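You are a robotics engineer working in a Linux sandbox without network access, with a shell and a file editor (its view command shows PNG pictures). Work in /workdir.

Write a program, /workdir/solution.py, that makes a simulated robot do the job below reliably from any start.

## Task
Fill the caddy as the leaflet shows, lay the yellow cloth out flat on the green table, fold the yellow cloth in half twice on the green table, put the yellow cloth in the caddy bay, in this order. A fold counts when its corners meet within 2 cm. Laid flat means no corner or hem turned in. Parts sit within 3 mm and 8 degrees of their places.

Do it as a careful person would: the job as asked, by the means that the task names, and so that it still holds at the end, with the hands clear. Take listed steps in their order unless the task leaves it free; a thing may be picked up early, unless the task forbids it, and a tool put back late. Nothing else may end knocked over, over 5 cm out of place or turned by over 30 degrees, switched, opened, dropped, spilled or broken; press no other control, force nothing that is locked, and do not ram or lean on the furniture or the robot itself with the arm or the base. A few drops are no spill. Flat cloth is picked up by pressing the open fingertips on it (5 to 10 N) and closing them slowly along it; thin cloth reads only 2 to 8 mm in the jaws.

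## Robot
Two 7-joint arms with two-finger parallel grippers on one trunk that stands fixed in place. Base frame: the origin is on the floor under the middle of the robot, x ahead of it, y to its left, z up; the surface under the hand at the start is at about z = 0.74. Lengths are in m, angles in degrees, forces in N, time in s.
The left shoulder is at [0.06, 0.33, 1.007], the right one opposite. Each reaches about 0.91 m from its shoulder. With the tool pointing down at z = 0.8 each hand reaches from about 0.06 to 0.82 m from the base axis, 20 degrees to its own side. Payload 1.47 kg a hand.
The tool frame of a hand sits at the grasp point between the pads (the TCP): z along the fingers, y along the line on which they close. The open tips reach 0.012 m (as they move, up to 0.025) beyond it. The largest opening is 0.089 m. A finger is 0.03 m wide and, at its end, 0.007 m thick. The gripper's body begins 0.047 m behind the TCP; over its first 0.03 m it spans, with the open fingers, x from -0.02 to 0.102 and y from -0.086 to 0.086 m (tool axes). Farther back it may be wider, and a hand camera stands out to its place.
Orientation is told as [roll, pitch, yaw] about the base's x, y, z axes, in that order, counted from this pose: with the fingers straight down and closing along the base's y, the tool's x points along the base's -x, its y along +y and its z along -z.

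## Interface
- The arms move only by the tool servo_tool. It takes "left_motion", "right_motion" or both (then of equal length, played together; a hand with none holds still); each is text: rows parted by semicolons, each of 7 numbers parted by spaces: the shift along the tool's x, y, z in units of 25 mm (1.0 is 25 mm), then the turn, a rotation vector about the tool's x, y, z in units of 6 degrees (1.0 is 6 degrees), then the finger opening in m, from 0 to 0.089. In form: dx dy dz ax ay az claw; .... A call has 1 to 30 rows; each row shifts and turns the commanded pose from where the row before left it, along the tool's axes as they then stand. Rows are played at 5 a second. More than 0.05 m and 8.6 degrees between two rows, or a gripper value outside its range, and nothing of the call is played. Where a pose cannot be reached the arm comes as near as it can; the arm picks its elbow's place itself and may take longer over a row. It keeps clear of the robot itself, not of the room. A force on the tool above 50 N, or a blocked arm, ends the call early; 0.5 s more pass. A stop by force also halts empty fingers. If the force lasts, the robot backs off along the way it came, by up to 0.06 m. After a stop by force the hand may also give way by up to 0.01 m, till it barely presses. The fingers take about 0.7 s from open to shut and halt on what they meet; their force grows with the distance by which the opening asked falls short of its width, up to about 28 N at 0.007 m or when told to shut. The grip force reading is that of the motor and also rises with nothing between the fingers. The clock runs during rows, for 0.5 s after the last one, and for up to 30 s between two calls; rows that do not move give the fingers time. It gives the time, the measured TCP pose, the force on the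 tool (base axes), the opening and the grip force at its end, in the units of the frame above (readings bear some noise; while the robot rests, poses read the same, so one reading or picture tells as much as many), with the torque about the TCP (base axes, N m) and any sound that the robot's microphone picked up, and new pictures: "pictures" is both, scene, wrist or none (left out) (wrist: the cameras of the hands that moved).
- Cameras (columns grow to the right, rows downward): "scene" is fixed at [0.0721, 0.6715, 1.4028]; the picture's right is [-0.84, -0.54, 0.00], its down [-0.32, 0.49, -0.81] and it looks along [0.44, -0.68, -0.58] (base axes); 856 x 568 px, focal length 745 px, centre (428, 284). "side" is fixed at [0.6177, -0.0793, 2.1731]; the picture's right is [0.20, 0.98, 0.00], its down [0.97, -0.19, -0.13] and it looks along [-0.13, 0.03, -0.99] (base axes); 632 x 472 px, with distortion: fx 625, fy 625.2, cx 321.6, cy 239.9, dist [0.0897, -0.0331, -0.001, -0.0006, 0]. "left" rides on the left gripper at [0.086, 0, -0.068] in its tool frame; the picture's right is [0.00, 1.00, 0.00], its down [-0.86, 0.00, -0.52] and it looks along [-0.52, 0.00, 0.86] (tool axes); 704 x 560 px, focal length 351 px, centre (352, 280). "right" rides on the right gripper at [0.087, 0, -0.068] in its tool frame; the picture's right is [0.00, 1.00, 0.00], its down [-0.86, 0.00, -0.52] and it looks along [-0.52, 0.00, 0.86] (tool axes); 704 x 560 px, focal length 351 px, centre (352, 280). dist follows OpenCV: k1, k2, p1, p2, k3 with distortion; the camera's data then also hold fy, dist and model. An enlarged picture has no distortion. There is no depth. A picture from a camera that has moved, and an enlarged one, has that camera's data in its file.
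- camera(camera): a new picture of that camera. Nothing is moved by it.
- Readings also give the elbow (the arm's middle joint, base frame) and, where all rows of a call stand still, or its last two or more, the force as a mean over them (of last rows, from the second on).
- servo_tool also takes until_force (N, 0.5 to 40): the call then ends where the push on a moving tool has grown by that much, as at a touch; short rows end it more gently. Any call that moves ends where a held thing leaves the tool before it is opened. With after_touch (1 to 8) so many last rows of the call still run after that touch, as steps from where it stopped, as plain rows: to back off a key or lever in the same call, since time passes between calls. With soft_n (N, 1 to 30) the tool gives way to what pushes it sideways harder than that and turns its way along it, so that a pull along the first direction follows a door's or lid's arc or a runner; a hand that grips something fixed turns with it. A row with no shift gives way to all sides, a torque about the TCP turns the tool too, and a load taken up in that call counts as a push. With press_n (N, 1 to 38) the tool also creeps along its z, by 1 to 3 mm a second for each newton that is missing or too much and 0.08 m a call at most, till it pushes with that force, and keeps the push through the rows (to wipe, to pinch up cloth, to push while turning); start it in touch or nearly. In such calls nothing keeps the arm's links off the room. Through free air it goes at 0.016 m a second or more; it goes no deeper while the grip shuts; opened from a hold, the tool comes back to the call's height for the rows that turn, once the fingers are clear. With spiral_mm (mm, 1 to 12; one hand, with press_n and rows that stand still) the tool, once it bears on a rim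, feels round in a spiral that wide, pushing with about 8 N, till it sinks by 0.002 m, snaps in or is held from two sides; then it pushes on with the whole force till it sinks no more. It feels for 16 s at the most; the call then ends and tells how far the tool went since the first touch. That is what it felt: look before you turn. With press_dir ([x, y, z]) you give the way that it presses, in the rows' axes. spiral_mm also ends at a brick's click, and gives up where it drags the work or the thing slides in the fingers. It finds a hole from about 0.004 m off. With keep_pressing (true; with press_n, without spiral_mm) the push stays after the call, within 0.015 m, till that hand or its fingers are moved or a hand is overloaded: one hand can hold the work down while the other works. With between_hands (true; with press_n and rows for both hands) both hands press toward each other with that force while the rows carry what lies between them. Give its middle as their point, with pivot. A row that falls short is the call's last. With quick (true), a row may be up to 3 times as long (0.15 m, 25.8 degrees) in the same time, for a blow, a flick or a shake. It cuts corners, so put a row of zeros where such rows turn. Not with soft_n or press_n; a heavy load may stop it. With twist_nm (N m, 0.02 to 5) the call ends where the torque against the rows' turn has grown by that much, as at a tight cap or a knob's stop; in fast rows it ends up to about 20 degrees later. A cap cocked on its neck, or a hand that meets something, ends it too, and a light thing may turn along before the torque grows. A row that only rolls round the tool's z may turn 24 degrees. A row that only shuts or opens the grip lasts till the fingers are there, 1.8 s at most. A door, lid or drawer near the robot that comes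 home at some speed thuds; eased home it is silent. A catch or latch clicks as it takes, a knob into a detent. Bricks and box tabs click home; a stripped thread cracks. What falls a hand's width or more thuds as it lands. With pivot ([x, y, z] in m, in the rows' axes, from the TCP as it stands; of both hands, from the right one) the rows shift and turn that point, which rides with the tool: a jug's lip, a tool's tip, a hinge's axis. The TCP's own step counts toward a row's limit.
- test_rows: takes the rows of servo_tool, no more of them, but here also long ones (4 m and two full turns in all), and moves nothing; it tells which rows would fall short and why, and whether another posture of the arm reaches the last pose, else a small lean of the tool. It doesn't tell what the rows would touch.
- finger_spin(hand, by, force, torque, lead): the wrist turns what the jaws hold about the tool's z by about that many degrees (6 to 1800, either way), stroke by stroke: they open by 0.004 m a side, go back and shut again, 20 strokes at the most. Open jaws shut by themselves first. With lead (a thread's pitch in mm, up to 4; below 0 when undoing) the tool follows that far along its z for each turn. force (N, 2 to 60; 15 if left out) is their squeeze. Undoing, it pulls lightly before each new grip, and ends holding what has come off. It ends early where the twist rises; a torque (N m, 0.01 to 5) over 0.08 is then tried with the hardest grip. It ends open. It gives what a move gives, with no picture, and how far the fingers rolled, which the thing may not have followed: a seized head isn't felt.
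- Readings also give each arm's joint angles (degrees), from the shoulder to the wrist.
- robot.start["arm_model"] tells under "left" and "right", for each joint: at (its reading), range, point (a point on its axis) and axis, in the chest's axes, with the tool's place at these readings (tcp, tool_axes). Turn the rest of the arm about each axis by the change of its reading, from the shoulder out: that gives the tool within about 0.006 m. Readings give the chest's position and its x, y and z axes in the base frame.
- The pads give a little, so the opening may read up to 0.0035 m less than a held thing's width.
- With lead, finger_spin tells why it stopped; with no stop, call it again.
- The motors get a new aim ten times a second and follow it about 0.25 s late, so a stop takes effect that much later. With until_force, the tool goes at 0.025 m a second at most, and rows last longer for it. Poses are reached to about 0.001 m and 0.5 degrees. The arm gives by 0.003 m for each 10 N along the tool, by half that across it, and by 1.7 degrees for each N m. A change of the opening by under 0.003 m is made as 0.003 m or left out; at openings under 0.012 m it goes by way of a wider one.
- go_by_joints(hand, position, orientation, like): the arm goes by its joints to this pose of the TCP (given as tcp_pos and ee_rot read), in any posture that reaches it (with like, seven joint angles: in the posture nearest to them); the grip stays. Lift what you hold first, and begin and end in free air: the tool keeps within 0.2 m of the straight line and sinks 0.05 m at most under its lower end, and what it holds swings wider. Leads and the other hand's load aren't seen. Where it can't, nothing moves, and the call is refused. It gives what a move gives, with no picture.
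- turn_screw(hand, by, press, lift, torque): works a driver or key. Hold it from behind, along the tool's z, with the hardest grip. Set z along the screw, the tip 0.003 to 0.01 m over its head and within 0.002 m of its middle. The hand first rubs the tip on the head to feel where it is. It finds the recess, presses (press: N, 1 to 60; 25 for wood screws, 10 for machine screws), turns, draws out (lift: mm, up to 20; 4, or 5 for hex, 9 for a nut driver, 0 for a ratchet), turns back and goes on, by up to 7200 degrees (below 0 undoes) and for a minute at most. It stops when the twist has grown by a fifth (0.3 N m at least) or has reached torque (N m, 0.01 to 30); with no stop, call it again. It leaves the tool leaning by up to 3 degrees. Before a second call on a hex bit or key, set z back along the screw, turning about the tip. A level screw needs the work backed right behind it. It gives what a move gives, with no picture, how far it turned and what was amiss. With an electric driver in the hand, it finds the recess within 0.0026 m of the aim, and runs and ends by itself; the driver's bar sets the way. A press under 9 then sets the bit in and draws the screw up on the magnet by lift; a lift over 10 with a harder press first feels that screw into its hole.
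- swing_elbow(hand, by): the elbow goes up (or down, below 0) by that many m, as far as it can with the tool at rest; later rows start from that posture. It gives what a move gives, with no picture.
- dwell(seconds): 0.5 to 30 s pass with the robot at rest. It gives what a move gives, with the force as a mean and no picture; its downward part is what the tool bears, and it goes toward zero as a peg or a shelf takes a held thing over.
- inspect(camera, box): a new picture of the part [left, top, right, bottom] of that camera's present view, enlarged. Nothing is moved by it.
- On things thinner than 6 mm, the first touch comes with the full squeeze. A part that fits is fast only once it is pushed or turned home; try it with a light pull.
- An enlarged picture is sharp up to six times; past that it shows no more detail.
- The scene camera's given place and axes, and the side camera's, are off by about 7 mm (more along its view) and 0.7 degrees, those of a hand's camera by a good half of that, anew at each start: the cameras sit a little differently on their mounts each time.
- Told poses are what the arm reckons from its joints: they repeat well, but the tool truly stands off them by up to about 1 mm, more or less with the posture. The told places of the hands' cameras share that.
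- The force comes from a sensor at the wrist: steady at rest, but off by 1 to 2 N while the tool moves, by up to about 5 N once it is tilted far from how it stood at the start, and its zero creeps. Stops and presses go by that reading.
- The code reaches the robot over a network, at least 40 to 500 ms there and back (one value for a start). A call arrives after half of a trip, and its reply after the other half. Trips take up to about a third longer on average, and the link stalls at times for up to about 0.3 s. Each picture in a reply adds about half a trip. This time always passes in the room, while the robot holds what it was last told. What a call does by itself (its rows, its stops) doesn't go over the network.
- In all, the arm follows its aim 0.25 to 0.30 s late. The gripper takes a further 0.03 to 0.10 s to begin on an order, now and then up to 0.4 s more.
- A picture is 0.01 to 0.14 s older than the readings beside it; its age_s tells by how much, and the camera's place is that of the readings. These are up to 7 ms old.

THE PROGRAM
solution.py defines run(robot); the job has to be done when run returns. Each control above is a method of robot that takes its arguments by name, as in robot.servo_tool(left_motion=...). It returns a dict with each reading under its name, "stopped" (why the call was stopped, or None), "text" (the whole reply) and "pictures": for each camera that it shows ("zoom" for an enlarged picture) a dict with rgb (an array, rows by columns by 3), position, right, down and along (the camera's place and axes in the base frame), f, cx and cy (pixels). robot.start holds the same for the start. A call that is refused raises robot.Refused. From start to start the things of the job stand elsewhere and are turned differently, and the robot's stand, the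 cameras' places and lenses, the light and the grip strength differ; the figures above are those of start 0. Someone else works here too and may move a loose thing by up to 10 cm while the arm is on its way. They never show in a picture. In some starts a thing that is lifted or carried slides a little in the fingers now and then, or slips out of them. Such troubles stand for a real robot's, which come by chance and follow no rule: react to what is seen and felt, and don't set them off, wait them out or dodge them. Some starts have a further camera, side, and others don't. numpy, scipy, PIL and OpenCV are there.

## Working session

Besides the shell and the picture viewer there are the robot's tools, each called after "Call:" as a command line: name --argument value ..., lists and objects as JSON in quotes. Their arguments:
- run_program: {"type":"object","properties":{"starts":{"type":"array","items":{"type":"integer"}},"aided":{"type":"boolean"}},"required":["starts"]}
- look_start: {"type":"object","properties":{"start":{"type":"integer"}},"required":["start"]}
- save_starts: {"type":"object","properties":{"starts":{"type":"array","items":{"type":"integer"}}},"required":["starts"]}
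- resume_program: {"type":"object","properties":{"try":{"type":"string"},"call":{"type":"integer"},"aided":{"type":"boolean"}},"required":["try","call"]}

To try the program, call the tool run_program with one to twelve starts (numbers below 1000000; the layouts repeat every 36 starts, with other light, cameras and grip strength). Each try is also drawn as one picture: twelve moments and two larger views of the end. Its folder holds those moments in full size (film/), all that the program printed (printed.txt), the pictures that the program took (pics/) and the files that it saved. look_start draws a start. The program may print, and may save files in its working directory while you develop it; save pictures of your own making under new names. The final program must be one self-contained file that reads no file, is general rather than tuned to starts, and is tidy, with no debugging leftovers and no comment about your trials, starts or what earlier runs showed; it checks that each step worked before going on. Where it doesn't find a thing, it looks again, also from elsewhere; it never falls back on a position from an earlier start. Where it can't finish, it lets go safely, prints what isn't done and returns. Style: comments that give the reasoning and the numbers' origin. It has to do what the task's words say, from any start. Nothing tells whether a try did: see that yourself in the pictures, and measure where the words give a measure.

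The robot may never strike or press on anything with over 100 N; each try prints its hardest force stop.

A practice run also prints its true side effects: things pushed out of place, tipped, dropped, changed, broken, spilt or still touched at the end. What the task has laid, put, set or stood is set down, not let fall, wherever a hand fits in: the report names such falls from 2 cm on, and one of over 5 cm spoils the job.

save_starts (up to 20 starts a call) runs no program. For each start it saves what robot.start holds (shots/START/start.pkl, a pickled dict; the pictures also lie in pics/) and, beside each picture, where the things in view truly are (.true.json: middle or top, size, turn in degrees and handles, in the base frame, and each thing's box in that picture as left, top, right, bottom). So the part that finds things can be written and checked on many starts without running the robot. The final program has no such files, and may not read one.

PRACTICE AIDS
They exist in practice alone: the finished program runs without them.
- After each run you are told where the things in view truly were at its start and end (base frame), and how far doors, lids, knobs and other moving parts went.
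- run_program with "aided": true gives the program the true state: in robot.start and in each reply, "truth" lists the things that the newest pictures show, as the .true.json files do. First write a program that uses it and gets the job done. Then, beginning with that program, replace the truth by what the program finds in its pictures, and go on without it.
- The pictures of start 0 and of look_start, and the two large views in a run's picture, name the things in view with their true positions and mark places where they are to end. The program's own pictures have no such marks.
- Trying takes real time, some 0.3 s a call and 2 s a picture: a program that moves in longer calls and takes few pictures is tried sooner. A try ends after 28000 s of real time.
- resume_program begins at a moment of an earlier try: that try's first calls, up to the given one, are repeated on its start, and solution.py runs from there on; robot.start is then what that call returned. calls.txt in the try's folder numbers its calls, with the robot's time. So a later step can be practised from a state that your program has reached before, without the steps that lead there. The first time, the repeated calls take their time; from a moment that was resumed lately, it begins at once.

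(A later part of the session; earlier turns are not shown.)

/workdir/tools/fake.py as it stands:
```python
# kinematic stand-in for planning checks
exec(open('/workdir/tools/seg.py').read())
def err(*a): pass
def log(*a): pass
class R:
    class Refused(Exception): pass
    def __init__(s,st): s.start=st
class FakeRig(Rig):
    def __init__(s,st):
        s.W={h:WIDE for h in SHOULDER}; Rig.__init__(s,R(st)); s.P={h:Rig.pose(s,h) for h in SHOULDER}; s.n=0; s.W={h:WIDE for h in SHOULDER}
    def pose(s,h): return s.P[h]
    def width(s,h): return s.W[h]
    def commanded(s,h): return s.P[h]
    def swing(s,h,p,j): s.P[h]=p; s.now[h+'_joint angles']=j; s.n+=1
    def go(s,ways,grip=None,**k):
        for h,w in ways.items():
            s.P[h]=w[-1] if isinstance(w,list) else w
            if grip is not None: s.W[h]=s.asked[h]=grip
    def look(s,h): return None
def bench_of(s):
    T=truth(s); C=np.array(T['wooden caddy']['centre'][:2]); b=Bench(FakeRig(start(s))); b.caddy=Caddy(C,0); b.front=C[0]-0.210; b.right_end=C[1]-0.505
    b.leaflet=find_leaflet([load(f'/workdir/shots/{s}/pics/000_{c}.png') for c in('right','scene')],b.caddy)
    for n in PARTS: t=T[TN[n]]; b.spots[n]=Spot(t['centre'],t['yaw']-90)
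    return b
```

```bash
cd /workdir; for d in runs/048_*; do echo "== $d $(cat $d/printed.txt | tr '\n' ' ' | cut -c1-700)"; done; grep -h -A0 "TOUCH" runs/048_start31/log.txt | head -20
```

```text
== runs/048_start0 23 46 58 95 s98 s98 86 s97 s100 s100 i98 F1 15/15 (4) t-0.3 t-0.5 F1 11/13 (4) w2.7 F2 14 (13) t-0.2 F2 15 (14) w4.5 BAY 13 (11) t0.4 BAY 13 (11) | 26 51 50 51 53 53 75 time 
== runs/048_start1 21 35 39 89 s94 s96 i95 88 s96 s96 s97 ! stopped in row 16 (left  45 66 41 45 83 s91 s91 88 s94 s92 96 s97 s98 time 
== runs/048_start14 21 47 100 s100 i99 F1 2/9 (2) t-0.5 t-0.3 F1 2/8 (2) w3.2 F2 11 (8) t-0.3 F2 11 (9) w4.8 BAY 16 (13) t-0.2 BAY 15 (13) | 27 64 88 s99 s99 81 s85 s95 s99 88 s97 i98 F1 13/25 (25) t-0.7 t0.3 F1 11/25 (25) w3.6 F2 34 (34) TROUBLE untidy2 | 27 25 time 
== runs/048_start16 22 39 61 90 s95 s97 s32 44 70 79 s82 72 75 83 s91 s94 s96 i97 F1 10/16 (16) t-0.2 t0.1 F1 10/15 (15) w2.9 F2 9 (9) t-0.6 F2 8 (7) time 
== runs/048_start22 21 41 54 96 s98 s98 s97 i98 F1 14/28 (17) t-0.6 t-0.5 F1 5/29 (23) TROUBLE the cloth is not where it was | 50 43 53 48 34 38 34 33 35 39 37 35 TROUBLE it did not come to lie flat | 37 time 
== runs/048_start25 21 47 63 99 100 s100 i99 F1 6/8 (8) t-0.5 t-0.4 F1 5/7 (7) w2.7 F2 16 (15) t-0.2 F2 16 (15) w4.6 BAY 6 (5) t-1.2 BAY 6 (5) | 26 29 31 67 99 s99 i99 F1 6/13 (5) t-0.4 t-0.5 F1 6/12 (5) w3.0 F2 22 (22) t0.7 F2 23 (23) w4.6 BAY 20 (12) t0.5 BAY 17 (17) time 
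== runs/048_start29 23 46 66 97 s98 i98 F1 5/22 (8) t-0.5 t-0.4 F1 5/15 (5) w2.7 F2 9 (5) t-0.6 F2 8 (5) w4.7 BAY 60 (51) t1.1 BAY 67 (63) | 27 34 41 85 s88 s90 s92 98 s98 i98 F1 9/13 (5) t-0.4 t0.1 F1 8/13 (5) time 
== runs/048_start3 22 48 46 81 s84 94 s97 i97 F1 15/15 (11) t-0.4 t-0.1 F1 13/15 (11) TROUBLE the cloth is not where it was | 51 45 48 49 28 44 95 s98 i98 F1 11/24 (23) t-0.5 t-0.3 F1 11/24 (24) w2.8 F2 33 (29) t0.0 F2 32 (28) w4.8 BAY 33 (10) t-0.9 BAY 25 (22) time 
== runs/048_start31 20 32 39 95 s97 i97 F1 9/27 (26) t-0.5 t-0.3 F1 9/25 (24) w2.5 F2 29 (29) t-0.6 F2 29 (29) w5.9 BAY 23 (21) t-1.1 BAY 20 (20) | 26 24 26 42 95 s98 i98 F1 10/29 (25) t-0.2 t-0.2 F1 9/26 (25) w3.7 F2 40 (40) t1.5 F2 40 (40) w4.0 BAY 38 (25) t0.7 BAY 28 (27) 
== runs/048_start32 21 50 96 s97 i98 F1 2/18 (9) t-0.4 t-0.3 F1 3/10 (7) w2.7 F2 23 (6) t-0.2 F2 14 (14) w4.8 BAY 17 (14) t-0.7 BAY 16 (14) | 26 66 54 98 s99 i98 39 63 98 s98 i98 F1 11/28 (24) t-0.3 t-0.3 F1 11/28 (25) time 
== runs/048_start5 22 44 53 43 48 74 90 s98 s99 i99 93 s99 i98 F1 5/9 (4) t-0.5 t-0.1 F1 4/7 (3) w2.7 F2 17 (17) t0.4 F2 16 (16) w4.4 BAY 15 (15) t-0.6 BAY 13 (12) 
== runs/048_start8 21 49 78 s81 95 s97 s99 i99 F1 4/21 (11) t-0.1 t-0.1 F1 4/12 (7) w2.4 F2 13 (13) t-0.1 F2 13 (13) w4.8 BAY 15 (14) t-0.3 BAY 14 (13) | 27 47 52 50 48 50 53 94 s95 time 
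   TOUCH 1.0000 7.1000 [-0.  0.]
--
   TOUCH 1.5000 6.2000 [-0.  0.]
--
   TOUCH 1.1000 8.7000 [0. 0.]
--
   TOUCH 1.4000 7.0000 [0. 0.]
--
   TOUCH 2.7000 6.0000 [ 0. -0.]
--
   TOUCH 3.3000 6.1000 [ 0. -0.]
--
   TOUCH 1.8000 6.2000 [0. 0.]
--
   TOUCH 2.9000 7.2000 [0. 0.]
--
   TOUCH 1.3000 7.4000 [-0.  0.]
--
   TOUCH 1.5000 6.9000 [-0.  0.]
--
```

```bash
cd /workdir; for s in 3 22; do echo == $s; grep -n -B9 -A6 "TROUBLE the cloth is not" runs/048_start$s/log.txt | cut -c1-230; done; echo; grep -n -B8 -A6 "STOP stopped in row 16" runs/048_start1/log.txt | cut -c1-330
```

```text
== 3
313-  #262 456.7 go_by_ hand=left position=[0.4775152476103474, 0.5599999999999997, 1.0790894205054347] orientation=[0.0, 0.0, 180.0] like=[-28.8392809622553, -0.40290071273776207, 0.0, 99.01002907947999, 0.003334208612609162, 81.
314-  #263 458.0 servo_  l n2 p[0.4777, 0.5605, 1.0789] r[-0.1, -0.1, 179.9] F[-0.7, -0.1, -0.3] w0.0888 g0 j7=-29 e[0.1  0.36 1.3 ]
315-  #264 458.0 camera camera=left
316-   EDGE -0.0004 148
317-   SLIDE [ 0.0023 -0.0015] 1.2902 0.2967 0.5600
318-  #265 459.4 servo_  l n1 p[0.4776, 0.5605, 1.0789] r[-0.1, -0.1, 179.9] F[-0.8, -0.1, -0.4] w0.0716 g0 j7=-29 e[0.1  0.36 1.3 ]
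319-  #266 461.3 go_by_ hand=left position=[0.3078382142358646, 0.5762221811453978, 0.8291721033919588] orientation=[30.867477790674354, -12.952539642222357, -97.63074021243007] like=[-60.402493036886646, -6.1440707342576, 0.0, 15
320-  #267 462.4 servo_  l n2 p[0.3077, 0.5758, 0.8104] r[30.8, -13.0, -97.5] F[-1.4, -0.3, -0.2] w0.0716 g0 j7=-18 e[0.08 0.36 1.3 ]
321-  #268 462.4 camera camera=left
322:TROUBLE the cloth is not where it was
323-  #269 465.1 go_by_ hand=right position=[0.4133558792223796, -0.03778723336160812, 0.96] orientation=[0.0, 0.0, -88.09999999999998] like=[39.58304127599796, -1.6065537141032338, 0.0, 119.9927040182207, 0.000981826136672114, 61
324-  #270 465.1 camera camera=right
325-   CADDY [3.3917 2.0874] held [3.3559 2.2128] 0.2 0.0 17.0000
326-  #271 466.2 servo_  l n1 p[0.3072, 0.576, 0.8287] r[30.8, -12.9, -97.4] F[-1.1, -0.5, -0.8] w0.0716 g0 j7=-14 e[0.07 0.35 1.3 ]
327-  #272 468.5 go_by_ hand=left position=[0.5467523089116698, 0.39208740653939944, 1.1332773834458183] orientation=[0.0, 0.0, 180.0] like=[-7.262506796044679, 4.174234745037826, 0.0, 84.7121539577192, 0.004473028809967621, 91.11
328-  #273 469.8 servo_  l n2 p[0.5466, 0.3925, 1.1338] r[0.0, -0.1, -179.9] F[-1.2, -0.6, -0.3] w0.0888 g0 j7=-7 e[0.13 0.34 1.3 ]
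== 22
266-  #221 407.4 go_by_ hand=left position=[0.5762548190588845, 0.38999999999999996, 1.0783435777020558] orientation=[0.0, 0.0, 180.0] like=[-6.613403615051898, 8.313153112233868, 0.0, 88.56718817875844, 0.004014573897943545, 83.1
267-  #222 408.8 servo_  l n2 p[0.5765, 0.3901, 1.0781] r[0.1, -0.1, -179.9] F[0.0, -0.1, 0.0] w0.0888 g0 j7=-7 e[0.16 0.34 1.29]
268-  #223 408.8 camera camera=left
269-   EDGE -0.0016 71
270-   SLIDE [ 0.0025 -0.0011] 1.0331 0.2946 0.3900
271-  #224 410.4 servo_  l n1 p[0.5765, 0.3901, 1.0781] r[0.1, -0.1, -179.9] F[-0.1, -0.1, 0.1] w0.0717 g0 j7=-7 e[0.16 0.34 1.29]
272-  #225 412.7 go_by_ hand=left position=[0.4081479581209939, 0.41140889203076714, 0.8310865056056985] orientation=[35.176737775201715, -29.784009840891947, -109.29534273533125] like=[-34.90517861815121, -2.5498113364697725, 0.0
273-  #226 414.0 servo_  l n2 p[0.4084, 0.4118, 0.813] r[35.2, -29.8, -109.3] F[1.7, 1.6, -1.3] w0.0717 g0 j7=-9 e[0.11 0.36 1.3 ]
274-  #227 414.0 camera camera=left
275:TROUBLE the cloth is not where it was
276-  #228 416.9 go_by_ hand=right position=[0.5128491556931495, -0.39386213255408964, 0.96] orientation=[0.0, 0.0, -133.49999999999997] like=[-8.047551825720008, -1.8278298465350782, 0.0, 120.19030512385777, -0.003534626228247905
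277-  #229 416.9 camera camera=right
278-   CADDY [ 0.0481 -4.1512] held [ 2.8492 -3.8621] -0.3 0.0 22.0000
279-  #230 418.4 servo_  l n1 p[0.4078, 0.411, 0.8311] r[35.2, -29.8, -109.2] F[1.8, 1.5, -1.5] w0.0717 g0 j7=-5 e[0.09 0.36 1.3 ]
280-  #231 420.9 go_by_ hand=left position=[0.5862330086074002, 0.0688151827072083, 1.1344319577353033] orientation=[4.821337742044284, 8.771354874024658, -179.63001354834998] like=[26.24876673851637, 15.803801291113436, 0.0, 72.1
281-  #232 422.4 servo_  l n2 p[0.5863, 0.0686, 1.1345] r[5.0, 8.6, -179.6] F[0.5, 0.0, -0.4] w0.0888 g0 j7=27 e[0.18 0.28 1.27]

327-  #282 465.4 servo_ press_n=7 press_dir=[-1.2256399658624223e-17, 0.034876646511924604, 0.9993916247037906] l n3 p[0.5857, 0.2814, 0.7651] r[-2.1, 0.0, -179.6] F[-4.1, 0.3, 9.4] w0.0360 g1 j7=10 e[0.24 0.31 1.24]
328-   PRESS left 0.0015 0.0360 0.5055 9.4000 at 0.9859
329-  #283 467.4 servo_ press_n=7 press_dir=[-0.30895390948433055, -0.03430572689441667, 0.9504580995060191] r n7 p[0.3345, 0.2624, 0.7691] r[4.6, 18.0, -85.1] F[-3.9, -1.6, 7.3] w0.0115 g2 j7=-41 e[ 0.16 -0.12  1.2 ]
330-  #284 469.4 servo_ press_n=7 press_dir=[-1.2256399658624223e-17, 0.034876646511924604, 0.9993916247037906] l n7 p[0.5862, 0.2902, 0.766] r[-4.2, 0.3, -179.7] F[-1.0, -2.8, 6.6] w0.0127 g4 j7=11 e[0.24 0.31 1.24]
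331-  #285 475.0 servo_  l n1 p[0.5864, 0.292, 0.7659] r[-4.5, 0.5, -179.4] F[-1.0, -1.5, 6.7] w0.0087 g28 j7=12 e[0.24 0.31 1.24] r n1 p[0.3396, 0.2607, 0.7685] r[4.9, 18.2, -85.3] F[1.4, -0.1, 5.2] w0.0028 g4 j7=-41 e[ 0.16 -0.12  1.2 ]
332-   SHUT [('right', 0.0028, 4.4, 5.2), ('left', 0.0087, 27.8, 6.7)]
333-  #286 476.4 servo_  l n4 p[0.585, 0.293, 0.784] r[-4.5, 0.3, -179.3] F[-0.2, -0.3, 0.0] w0.0084 g27 j7=11 e[0.23 0.31 1.25] r n4 p[0.3367, 0.2609, 0.7869] r[4.7, 18.0, -85.4] F[0.6, -0.2, -0.4] w0.0028 g4 j7=-40 e[ 0.16 -0.13  1.21]
334-   GRIP [('right', 0.0028, 4.0, 0.036, 0.0015, 18), ('left', 0.0084, 27.3, 0.036, 0.0015, 2)]
335:  #287 480.2 servo_  l n18 p[0.3921, 0.4871, 1.095] r[0.4, -0.5, -114.1] F[-0.3, -0.4, 0.3] w0.0025 g10 j7=44 e[-0.    0.33  1.3 ] r n18 p[0.297, 0.2633, 1.0973] r[3.2, 7.9, -88.7] F[0.3, -0.1, -0.6] w0.0028 g4 j7=-23 e[ 0.13 -0.16  1.24] STOP stopped in row 16 (left hand): the force on the tool passed its limit at 50 N (the
336-TROUBLE stopped in row 16 (left hand): the force on the tool passed its limit at 50 N (the readings are from after the stop); the commanded pose is now the measured one
337-  #288 481.4 servo_  r n2 p[0.297, 0.2633, 1.0972] r[3.2, 7.9, -88.7] F[0.3, -0.3, -0.1] w0.0295 g0 j7=-23 e[ 0.13 -0.16  1.24]
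338-  #289 483.7 go_by_ hand=right position=[0.3156458318471735, 0.006789713246337675, 0.96] orientation=[0.0, 0.0, -88.92101696734002] like=[52.79752052545679, -8.302800815737292, 0.0, 127.24067471413892, 0.0022927698637792435, 61.054798571747746, -38.273726963677184] r n1 p[0.3154, 0.0066, 0.9591] r[0.3, 0.1, -88.7] F[0.6, -0.
339-  #290 485.2 servo_  r n2 p[0.3155, 0.0068, 0.9592] r[-0.1, -0.2, -88.7] F[0.1, -0.6, 0.2] w0.0549 g0 j7=-38 e[ 0.07 -0.32  1.3 ]
340-  #291 491.4 servo_  l n28 p[0.39, 0.3069, 0.7716] r[-0.3, 0.0, 180.0] F[-0.7, 0.9, 4.4] w0.0025 g10 j7=5 e[0.11 0.33 1.3 ]
341-  #292 492.8 servo_  l n3 p[0.3892, 0.3073, 0.7711] r[-0.3, 0.1, 180.0] F[0.1, -0.3, 0.2] w0.0143 g0 j7=5 e[0.11 0.33 1.3 ]
```

```bash
cd /workdir; ls runs/048_start22 runs/048_start29 runs/048_start1 | tr '\n' ' '; cat tools/grid.py; cat tools/resume.py
```

```text
runs/048_start1: calls.txt d01_drag.jpg d02_lift.jpg d03_lift.jpg d04_smooth.jpg d05_smooth.jpg d06_lift.jpg d07_smooth.jpg d08_smooth.jpg d09_smooth.jpg d10_lift.jpg d11_lift.jpg d12_drag.jpg d13_lift.jpg d14_lift.jpg d15_smooth.jpg d16_smooth.jpg d17_lift.jpg d18_smooth.jpg d19_smooth.jpg d20_lift.jpg d21_smooth.jpg d22_smooth.jpg d23_lift.jpg film film.png log.txt pics printed.txt solution.py  runs/048_start22: calls.txt d01_drag.jpg d02_lift.jpg d03_lift.jpg d04_smooth.jpg d05_smooth.jpg d06_smooth.jpg d07_flat.jpg d08_carry.jpg d09_fold.jpg d12_fold.jpg d13_over.jpg d14_drag.jpg d15_lift.jpg d16_lift.jpg d17_lift.jpg d18_drag.jpg d19_lift.jpg d20_lift.jpg d21_lift.jpg d22_drag.jpg d23_lift.jpg d24_lift.jpg d25_lift.jpg d26_lift.jpg film film.png k10_F1.pkl k11_F1.pkl log.txt pics printed.txt solution.py  runs/048_start29: calls.txt d01_drag.jpg d02_lift.jpg d03_lift.jpg d04_smooth.jpg d05_flat.jpg d06_carry.jpg d07_fold.jpg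 d10_fold.jpg d11_over.jpg d12_shut.jpg d13_laid.jpg d14_fold.jpg d16_fold.jpg d17_over.jpg d18_shut.jpg d19_up.jpg d20_hang.jpg d21_laid.jpg d22_bay.jpg d24_bay.jpg d26_drag.jpg d27_lift.jpg d28_lift.jpg d29_smooth.jpg d30_smooth.jpg d31_smooth.jpg d32_lift.jpg d33_smooth.jpg d34_flat.jpg d35_carry.jpg d36_fold.jpg d39_fold.jpg film film.png k08_F1.pkl k09_F1.pkl k15_F2.pkl k23_BAY.pkl k25_BAY.pkl k37_F1.pkl k38_F1.pkl log.txt pics printed.txt solution.py import sys,cv2,numpy as np
# grid.py out width cols files...
out,w,n=sys.argv[1],int(sys.argv[2]),int(sys.argv[3]); t=[]
for f in sys.argv[4:]:
    im=cv2.imread(f); im=cv2.resize(im,(w,int(w*0.78)),interpolation=cv2.INTER_AREA); cv2.putText(im,f.split('start')[-1][:-4],(3,14),0,0.5,(0,255,255),1); t.append(im)
R=[np.hstack(t[i:i+n]) for i in range(0,len(t),n)]; W=max(r.shape[1] for r in R)
cv2.imwrite(out,np.vstack([np.pad(r,((0,2),(0,W-r.shape[1]),(0,0))) for r in R]))
# resume.py run -> src snippet with what a resumed try needs
import sys,re,pickle,numpy as np
exec(open('/workdir/tools/fake.py').read())
run=sys.argv[1]; s=int(run.split('start')[1])%36; st=start(s); b=bench_of(s); T=open(f'/workdir/runs/{run}/log.txt').read()
m={h:[float(x) for x in g.split()] for h,g in re.findall(r'CAL (\w+) \[[^]]*\] \S+ \S+ \[([^]]*)\]',T)}
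import json
print('RES=',json.loads(json.dumps(dict(arm=st['arm_model'],chest=st['chest position'],mount=m,caddy=list(b.caddy.xy),leaf=[*b.leaflet.xy,b.leaflet.angle]),default=lambda a:np.array(a).tolist())))
print('''
def resumed(robot):
    robot.start=dict(robot.start); robot.start.setdefault('arm_model',RES['arm']); robot.start.setdefault('chest position',RES['chest'])
    rig=Rig(robot); b=Bench(rig); b.caddy=Caddy(RES['caddy'],0); b.leaflet=Spot(RES['leaf'][:2],RES['leaf'][2]); b.front=b.caddy.xy[0]-0.21; b.right_end=b.caddy.xy[1]-0.508
    b.stowed=set(PARTS); robot.truth.setdefault('wooden caddy',{'centre':RES['caddy']})
    for h,m in RES['mount'].items(): rig.mount[h]=np.array(m)
    return b
''')
```

```bash
cd /workdir; for s in 3 22; do grep -A14 "TROUBLE the cloth is not" runs/048_start$s/log.txt | grep STATE | cut -c1-200; done; ls runs/048_start3/pics | tail -70 | tr '\n' ' '; ls runs/048_start3 | tr '\n' ' '; sed -n 266,270p runs/048_start3/calls.txt | cut -c1-150
```

```text
STATE 0.0431 0.5100 True 0.0128 False  [[0.301, 0.636, 0.742], [0.307, 0.63, 0.76], [0.601, 0.621, 0.756], [0.593, 0.627, 0.747]]
STATE 0.0427 0.5000 True 0.0085 False  [[0.4, 0.464, 0.734], [0.414, 0.448, 0.759], [0.695, 0.455, 0.744], [0.696, 0.46, 0.742]]
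405_right.json 405_right.png 408_left.json 408_left.png 422_right.json 422_right.png 425_left.json 425_left.png 449_right.json 449_right.png 452_left.json 452_left.png 454_left.json 454_left.png 482_left.json 482_left.png 484_left.json 484_left.png 512_left.json 512_left.png 514_left.json 514_left.png 519_left.json 519_left.png 537_left.json 537_left.png 539_left.json 539_left.png 553_left.json 553_left.png 568_left.json 568_left.png 571_left.json 571_left.png 579_left.json 579_left.png 583_left.json 583_left.png 589_left.json 589_left.png 591_left.json 591_left.png 598_left.json 598_left.png 600_left.json 600_left.png 614_left.json 614_left.png 617_left.json 617_left.png 626_left.json 626_left.png 628_right.json 628_right.png 633_left.json 633_left.png 638_left.json 638_left.png 640_left.json 640_left.png 642_left.json 642_left.png 645_left.json 645_left.png 652_left.json 652_left.png 654_left.json 654_left.png 668_left.json 668_left.png calls.txt d01_drag.jpg d02_lift.jpg d03_lift.jpg d04_smooth.jpg d05_lift.jpg d06_smooth.jpg d07_flat.jpg d08_carry.jpg d09_fold.jpg d12_fold.jpg d13_over.jpg d14_drag.jpg d15_lift.jpg d16_lift.jpg d17_drag.jpg d18_drag.jpg d19_lift.jpg d20_smooth.jpg d21_flat.jpg d22_carry.jpg d23_fold.jpg d26_fold.jpg d27_over.jpg d28_shut.jpg d29_laid.jpg d30_fold.jpg d32_fold.jpg d33_over.jpg d34_shut.jpg d35_up.jpg d36_hang.jpg d37_laid.jpg d38_bay.jpg d40_bay.jpg film film.png k10_F1.pkl k11_F1.pkl k24_F1.pkl k25_F1.pkl k31_F2.pkl k39_BAY.pkl log.txt pics printed.txt solution.py 266 461.3 s go_by_joints
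267 462.4 s servo_tool
268 462.5 s camera
269 465.1 s go_by_joints
270 465.2 s camera
```

```bash
cd /workdir; mkdir -p v; python3 tools/grid.py v/a.jpg 500 2 runs/048_start3/d13_over.jpg runs/048_start3/pics/268_left.png runs/048_start22/d13_over.jpg runs/048_start22/pics/227_left.png
```

```text
[ WARN:0@0.031] global loadsave.cpp:275 findDecoder imread_('runs/048_start3/pics/268_left.png'): can't open/read file: check file path/integrity
Traceback (most recent call last):
  File "/workdir/tools/grid.py", line 5, in <module>
    im=cv2.imread(f); im=cv2.resize(im,(w,int(w*0.78)),interpolation=cv2.INTER_AREA); cv2.putText(im,f.split('start')[-1][:-4],(3,14),0,0.5,(0,255,255),1); t.append(im)
                         ~~~~~~~~~~^^^^^^^^^^^^^^^^^^^^^^^^^^^^^^^^^^^^^^^^^^^^^^^^^
cv2.error: OpenCV(4.12.0) /io/opencv/modules/imgproc/src/resize.cpp:4208: error: (-215:Assertion failed) !ssize.empty() in function 'resize'
```

View /workdir/v/a.jpg

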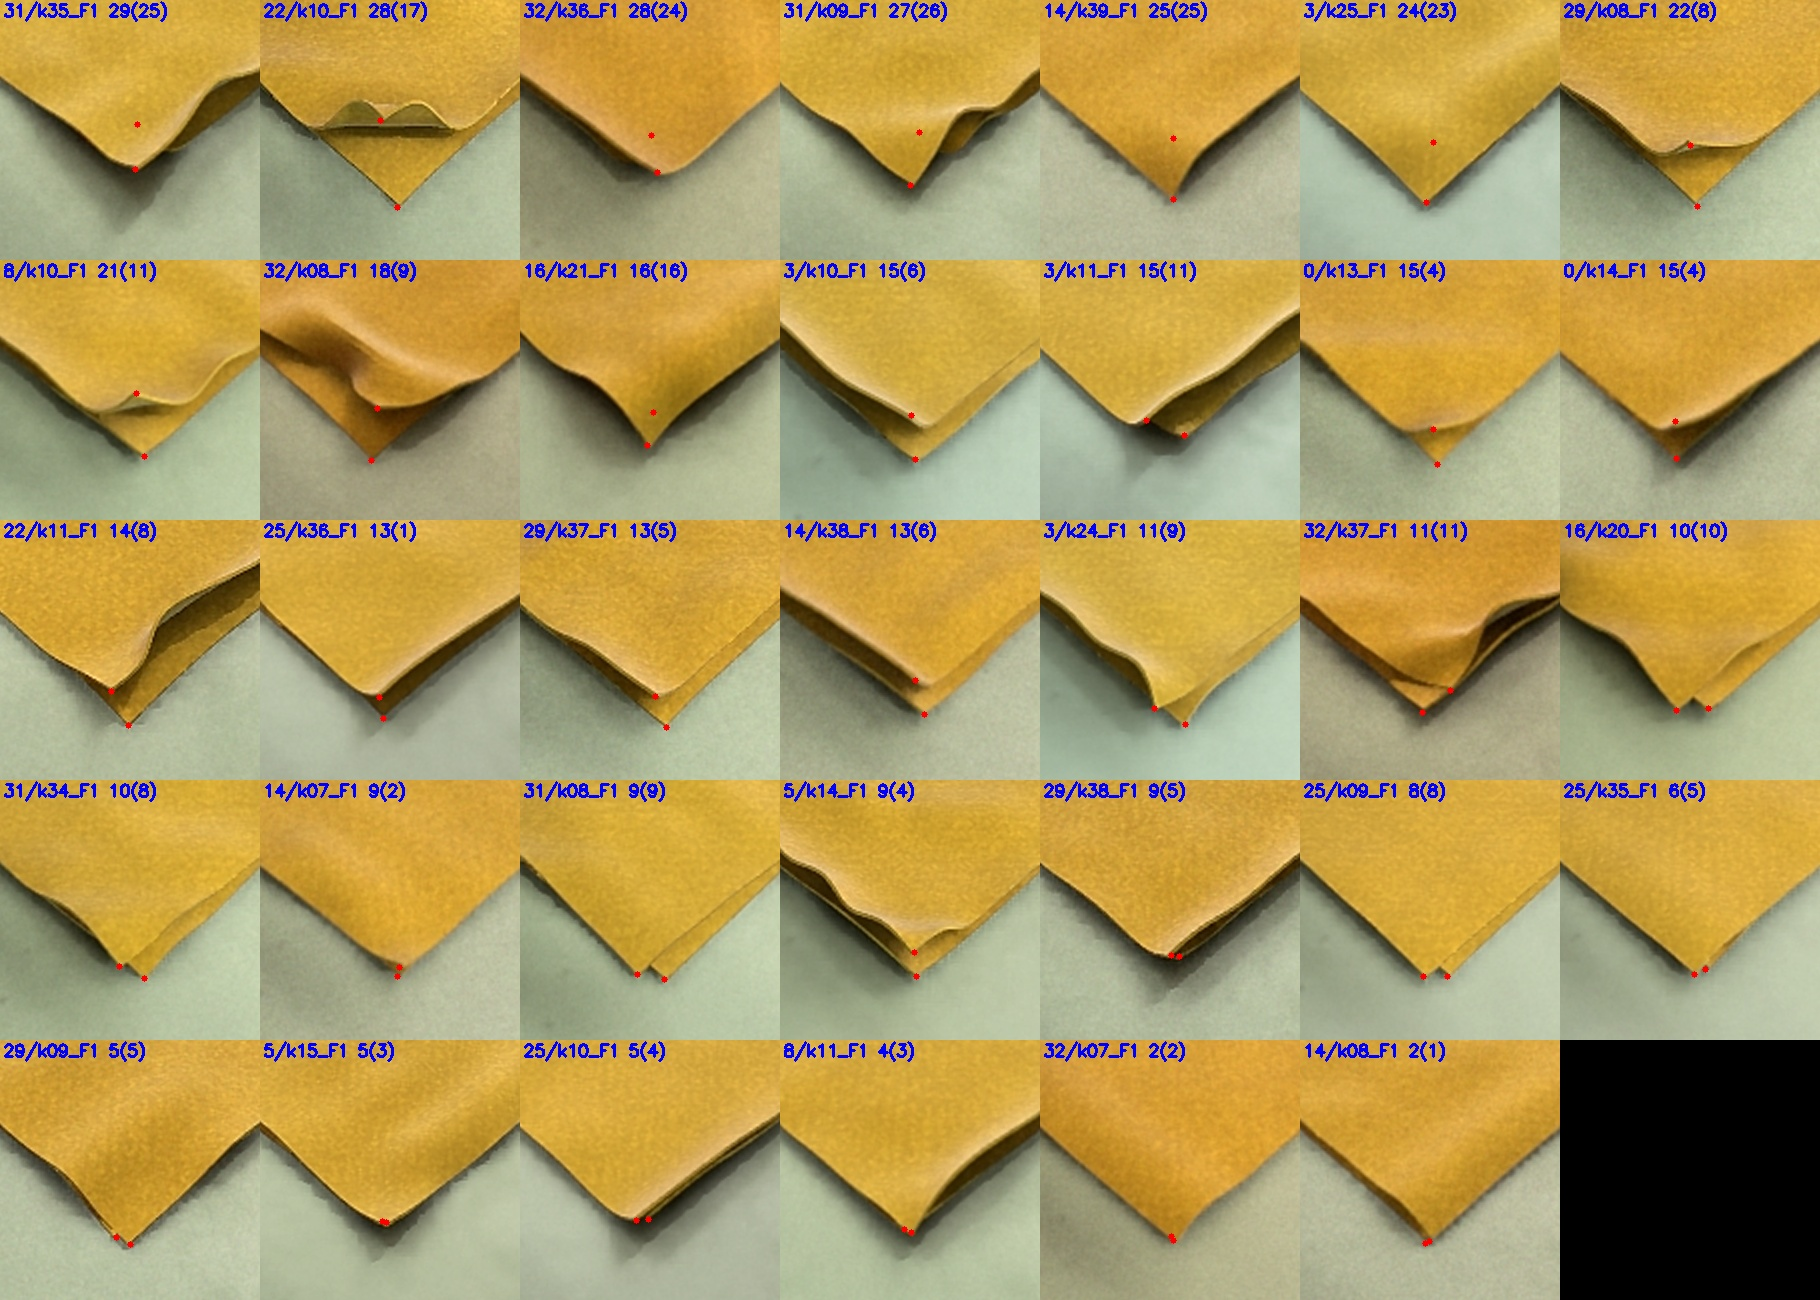

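```bash
cd /workdir; ls runs/048_start22/pics | grep png | tr '\n' ' '; echo; ls runs/048_start3/pics | grep png | tr '\n' ' '
```

```text
000_left.png 000_right.png 000_scene.png 000_side.png 001_scene.png 002_left.png 003_right.png 008_left.png 011_left.png 013_left.png 016_left.png 021_right.png 024_left.png 042_right.png 046_left.png 075_right.png 079_left.png 106_right.png 110_left.png 112_left.png 126_left.png 128_left.png 142_left.png 144_left.png 157_left.png 159_left.png 191_left.png 193_left.png 199_left.png 217_left.png 220_left.png 235_left.png 250_left.png 253_left.png 262_left.png 266_left.png 268_right.png 272_left.png 274_left.png 291_right.png 294_left.png 318_right.png 321_left.png 344_right.png 347_left.png 349_left.png 372_right.png 375_left.png 378_left.png 393_right.png 396_left.png 418_right.png 421_left.png 446_right.png 449_left.png 472_right.png 475_left.png 490_right.png 493_left.png 514_right.png 517_left.png 519_left.png 542_right.png 545_left.png 568_right.png 571_left.png 
000_left.png 000_right.png 000_scene.png 000_side.png 001_scene.png 002_left.png 003_right.png 008_left.png 010_left.png 012_left.png 015_left.png 020_right.png 023_left.png 041_right.png 045_left.png 075_right.png 079_left.png 106_right.png 110_left.png 141_left.png 166_right.png 170_left.png 200_left.png 238_left.png 243_left.png 262_left.png 264_left.png 279_left.png 294_left.png 297_left.png 305_left.png 310_left.png 312_right.png 316_left.png 332_right.png 335_left.png 359_right.png 362_left.png 385_right.png 389_left.png 405_right.png 408_left.png 422_right.png 425_left.png 449_right.png 452_left.png 454_left.png 482_left.png 484_left.png 512_left.png 514_left.png 519_left.png 537_left.png 539_left.png 553_left.png 568_left.png 571_left.png 579_left.png 583_left.png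 589_left.png 591_left.png 598_left.png 600_left.png 614_left.png 617_left.png 626_left.png 628_right.png 633_left.png 638_left.png 640_left.png 642_left.png 645_left.png 652_left.png 654_left.png 668_left.png 
```

```bash
cd /workdir; python3 tools/grid.py v/a.jpg 500 2 runs/048_start3/d13_over.jpg runs/048_start3/pics/310_left.png runs/048_start22/d13_over.jpg runs/048_start22/pics/266_left.png
```

```text
(no output)
```

View /workdir/v/a.jpg

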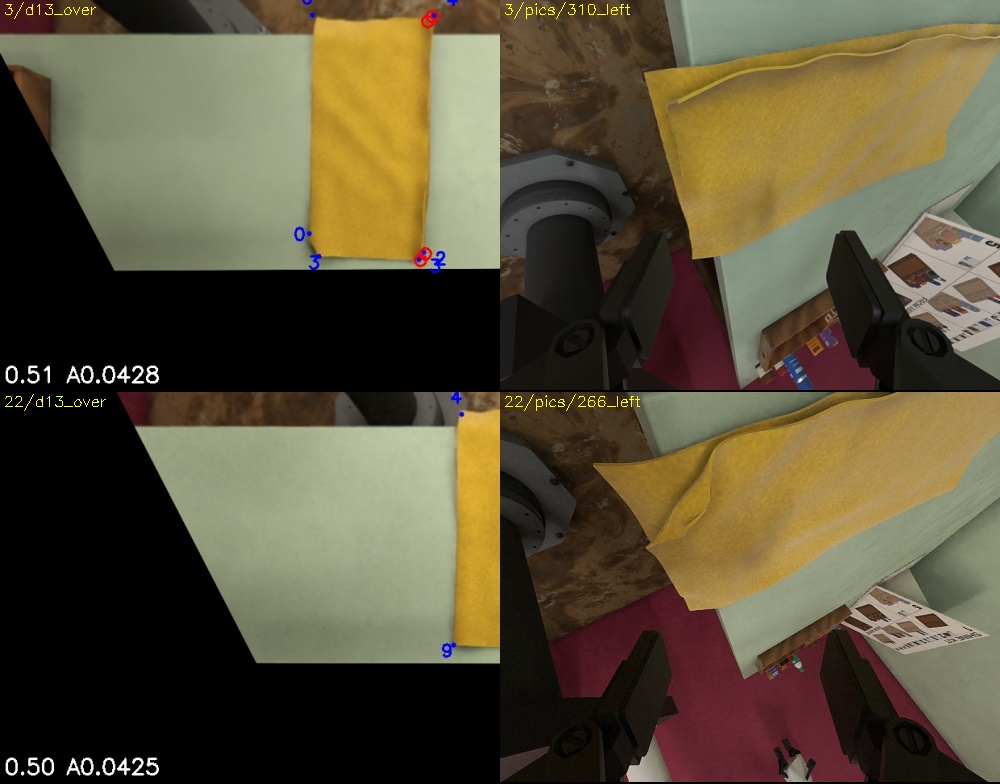

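```bash
cd /workdir; python3 tools/grid.py v/a.jpg 400 5 runs/048_start22/d1[4-9]*.jpg runs/048_start22/d2*.jpg runs/048_start29/d1[789]*.jpg runs/048_start29/d2[012]*.jpg; grep -E "EDGES|STRETCH|GRIP|TROUBLE" runs/048_start22/log.txt | tail -42 | cut -c1-210;  grep "  C " runs/048_start29/log.txt
```

```text
   STRETCH 0.2460 0.3276
   EDGES [('3.35', [0.75, 0.28], [0.56, 0.06], '*'), ('3.26', [0.56, 0.06], [0.75, -0.09], ''), ('1.83', [0.75, -0.09], [0.78, 0.21], ''), ('1.58', [0.56, 0.06], [0.77, -0.07], ''), ('1.05', [0.77, -0.07], [0.7
   GRIP [('right', 0.0025, 25.2, 0.036, 0.0015, 2), ('left', 0.0031, 4.9, 0.04, 0.0, 0)]
   STRETCH 0.2259 0.2353
TROUBLE iron the cloth is out of reach
   GRIP [('right', 0.0025, 24.8, 0.036, 0.0, 0), ('left', 0.0025, 25.1, 0.036, 0.0, 0)]
TROUBLE the cloth is not where it was
   EDGES [('3.59', [0.4, 0.32], [0.69, 0.31], ''), ('3.20', [0.69, 0.46], [0.41, 0.46], ''), ('2.11', [0.69, 0.46], [0.41, 0.44], '')]
   GRIP [('left', 0.0039, 6.4, 0.036, 0.0015, 2)]
   EDGES [('3.46', [0.5, 0.14], [0.58, -0.14], '*'), ('2.10', [0.69, -0.02], [0.62, 0.18], '')]
   GRIP [('right', 0.0036, 4.0, 0.04, 0.0, 0), ('left', 0.0031, 3.1, 0.036, 0.0015, 2)]
   STRETCH 0.2271 0.3467
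   EDGES [('1.85', [0.77, 0.25], [0.59, 0.09], '*'), ('1.83', [0.75, 0.25], [0.59, 0.09], ''), ('1.80', [0.59, 0.03], [0.74, -0.14], ''), ('1.77', [0.76, 0.26], [0.59, 0.09], ''), ('1.73', [0.59, 0.09], [0.74, 
   GRIP [('right', 0.0036, 25.2, 0.04, 0.0, 0), ('left', 0.0039, 24.6, 0.04, 0.0, 0)]
   STRETCH 0.1721 0.1963
   EDGES [('1.68', [0.53, -0.12], [0.8, -0.1], '*'), ('1.41', [0.55, -0.14], [0.8, -0.1], ''), ('1.39', [0.53, -0.13], [0.8, -0.1], ''), ('1.24', [0.8, -0.1], [0.79, 0.14], ''), ('0.47', [0.8, -0.1], [0.76, 0.1
   GRIP [('right', 0.0031, 24.9, 0.04, 0.0, 18), ('left', 0.0056, 18.6, 0.04, 0.0, 27)]
   STRETCH 0.1854 0.1754
   EDGES [('1.37', [0.77, -0.09], [0.8, 0.1], ''), ('1.15', [0.77, -0.09], [0.79, 0.1], ''), ('0.38', [0.77, -0.09], [0.77, 0.11], ''), ('0.20', [0.59, -0.07], [0.78, -0.07], '')]
   GRIP [('left', 0.0025, 24.5, 0.04, 0.0, 0)]
   EDGES [('1.08', [0.5, 0.14], [0.59, -0.11], '*'), ('1.01', [0.5, 0.14], [0.56, -0.09], ''), ('0.89', [0.52, 0.15], [0.59, -0.11], ''), ('0.43', [0.52, 0.15], [0.56, -0.09], '')]
   GRIP [('right', 0.0036, 7.0, 0.04, 0.0, 0), ('left', 0.0039, 24.7, 0.04, 0.0, 0)]
   STRETCH 0.1921 0.1964
   EDGES [('1.33', [0.79, -0.1], [0.8, 0.16], '*')]
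   GRIP [('right', 0.0017, 25.5, 0.04, 0.0, 18), ('left', 0.0025, 4.0, 0.036, 0.0015, 9)]
   STRETCH 0.2061 0.2748
   EDGES [('1.85', [0.77, -0.09], [0.77, 0.22], '*')]
   GRIP [('right', 0.0031, 8.0, 0.04, 0.0, 9), ('left', 0.0031, 5.9, 0.04, 0.0, 0)]
   STRETCH 0.2564 0.2868
   EDGES []
   GRIP [('left', 0.0104, 21.9, 0.04, 0.0, 27)]
   EDGES [('1.35', [0.59, -0.12], [0.64, 0.12], '*'), ('1.25', [0.57, -0.14], [0.64, 0.12], ''), ('1.03', [0.57, -0.14], [0.62, 0.13], ''), ('0.96', [0.59, -0.12], [0.62, 0.13], ''), ('0.91', [0.57, -0.14], [0.
   GRIP [('right', 0.0025, 24.7, 0.04, 0.0, 0), ('left', 0.0039, 24.7, 0.04, 0.0, 0)]
   STRETCH 0.1957 0.2106
   EDGES [('1.20', [0.76, -0.09], [0.8, 0.15], '*'), ('1.03', [0.8, 0.15], [0.64, 0.26], ''), ('0.77', [0.78, -0.07], [0.8, 0.15], ''), ('0.43', [0.78, -0.07], [0.76, 0.21], ''), ('0.32', [0.78, -0.05], [0.8, 0
   GRIP [('right', 0.0036, 25.2, 0.04, 0.0, 9), ('left', 0.0039, 25.0, 0.04, 0.0, 27)]
   STRETCH 0.1842 0.1850
   EDGES [('1.10', [0.63, 0.21], [0.72, -0.07], '*'), ('0.91', [0.77, -0.09], [0.79, 0.14], ''), ('0.88', [0.77, -0.09], [0.77, 0.19], ''), ('0.69', [0.79, -0.08], [0.77, 0.19], ''), ('0.67', [0.77, -0.1], [0.7
   GRIP [('right', 0.0031, 24.5, 0.04, 0.0, 18), ('left', 0.0036, 24.6, 0.04, 0.0, 0)]
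   STRETCH 0.2663 0.3019
TROUBLE it did not come to lie flat
   EDGES [('1.02', [0.63, 0.04], [0.77, -0.11], '*'), ('0.84', [0.75, 0.28], [0.63, 0.04], ''), ('0.82', [0.75, 0.28], [0.63, 0.09], ''), ('0.81', [0.74, 0.27], [0.63, 0.04], ''), ('0.68', [0.77, 0.26], [0.63, 
  C shut 294(294) [[0.301, 0.559, 0.749], [0.319, 0.562, 0.77], [0.594, 0.562, 0.741], [0.595, 0.557, 0.741]] w 0.0027
  C laid 38(21) [[0.581, 0.556, 0.773], [0.599, 0.554, 0.763], [0.601, 0.561, 0.742], [0.601, 0.556, 0.741]] w 0.0027
  C shut 11(8) [[0.291, 0.484, 0.762], [0.291, 0.488, 0.763], [0.292, 0.483, 0.758], [0.298, 0.485, 0.755]] w 0.0047
  C up 8(6) [[0.425, 0.426, 0.97], [0.426, 0.431, 0.971], [0.422, 0.426, 0.968], [0.424, 0.429, 0.963]] w 0.0045
  C hang 12(10) [[0.348, -0.079, 0.969], [0.344, -0.084, 0.972], [0.348, -0.082, 0.968], [0.343, -0.088, 0.963]] w 0.0045
  C laid 13(13) [[0.525, -0.237, 0.781], [0.52, -0.239, 0.786], [0.524, -0.24, 0.781], [0.515, -0.245, 0.78]] w 0.0045
```

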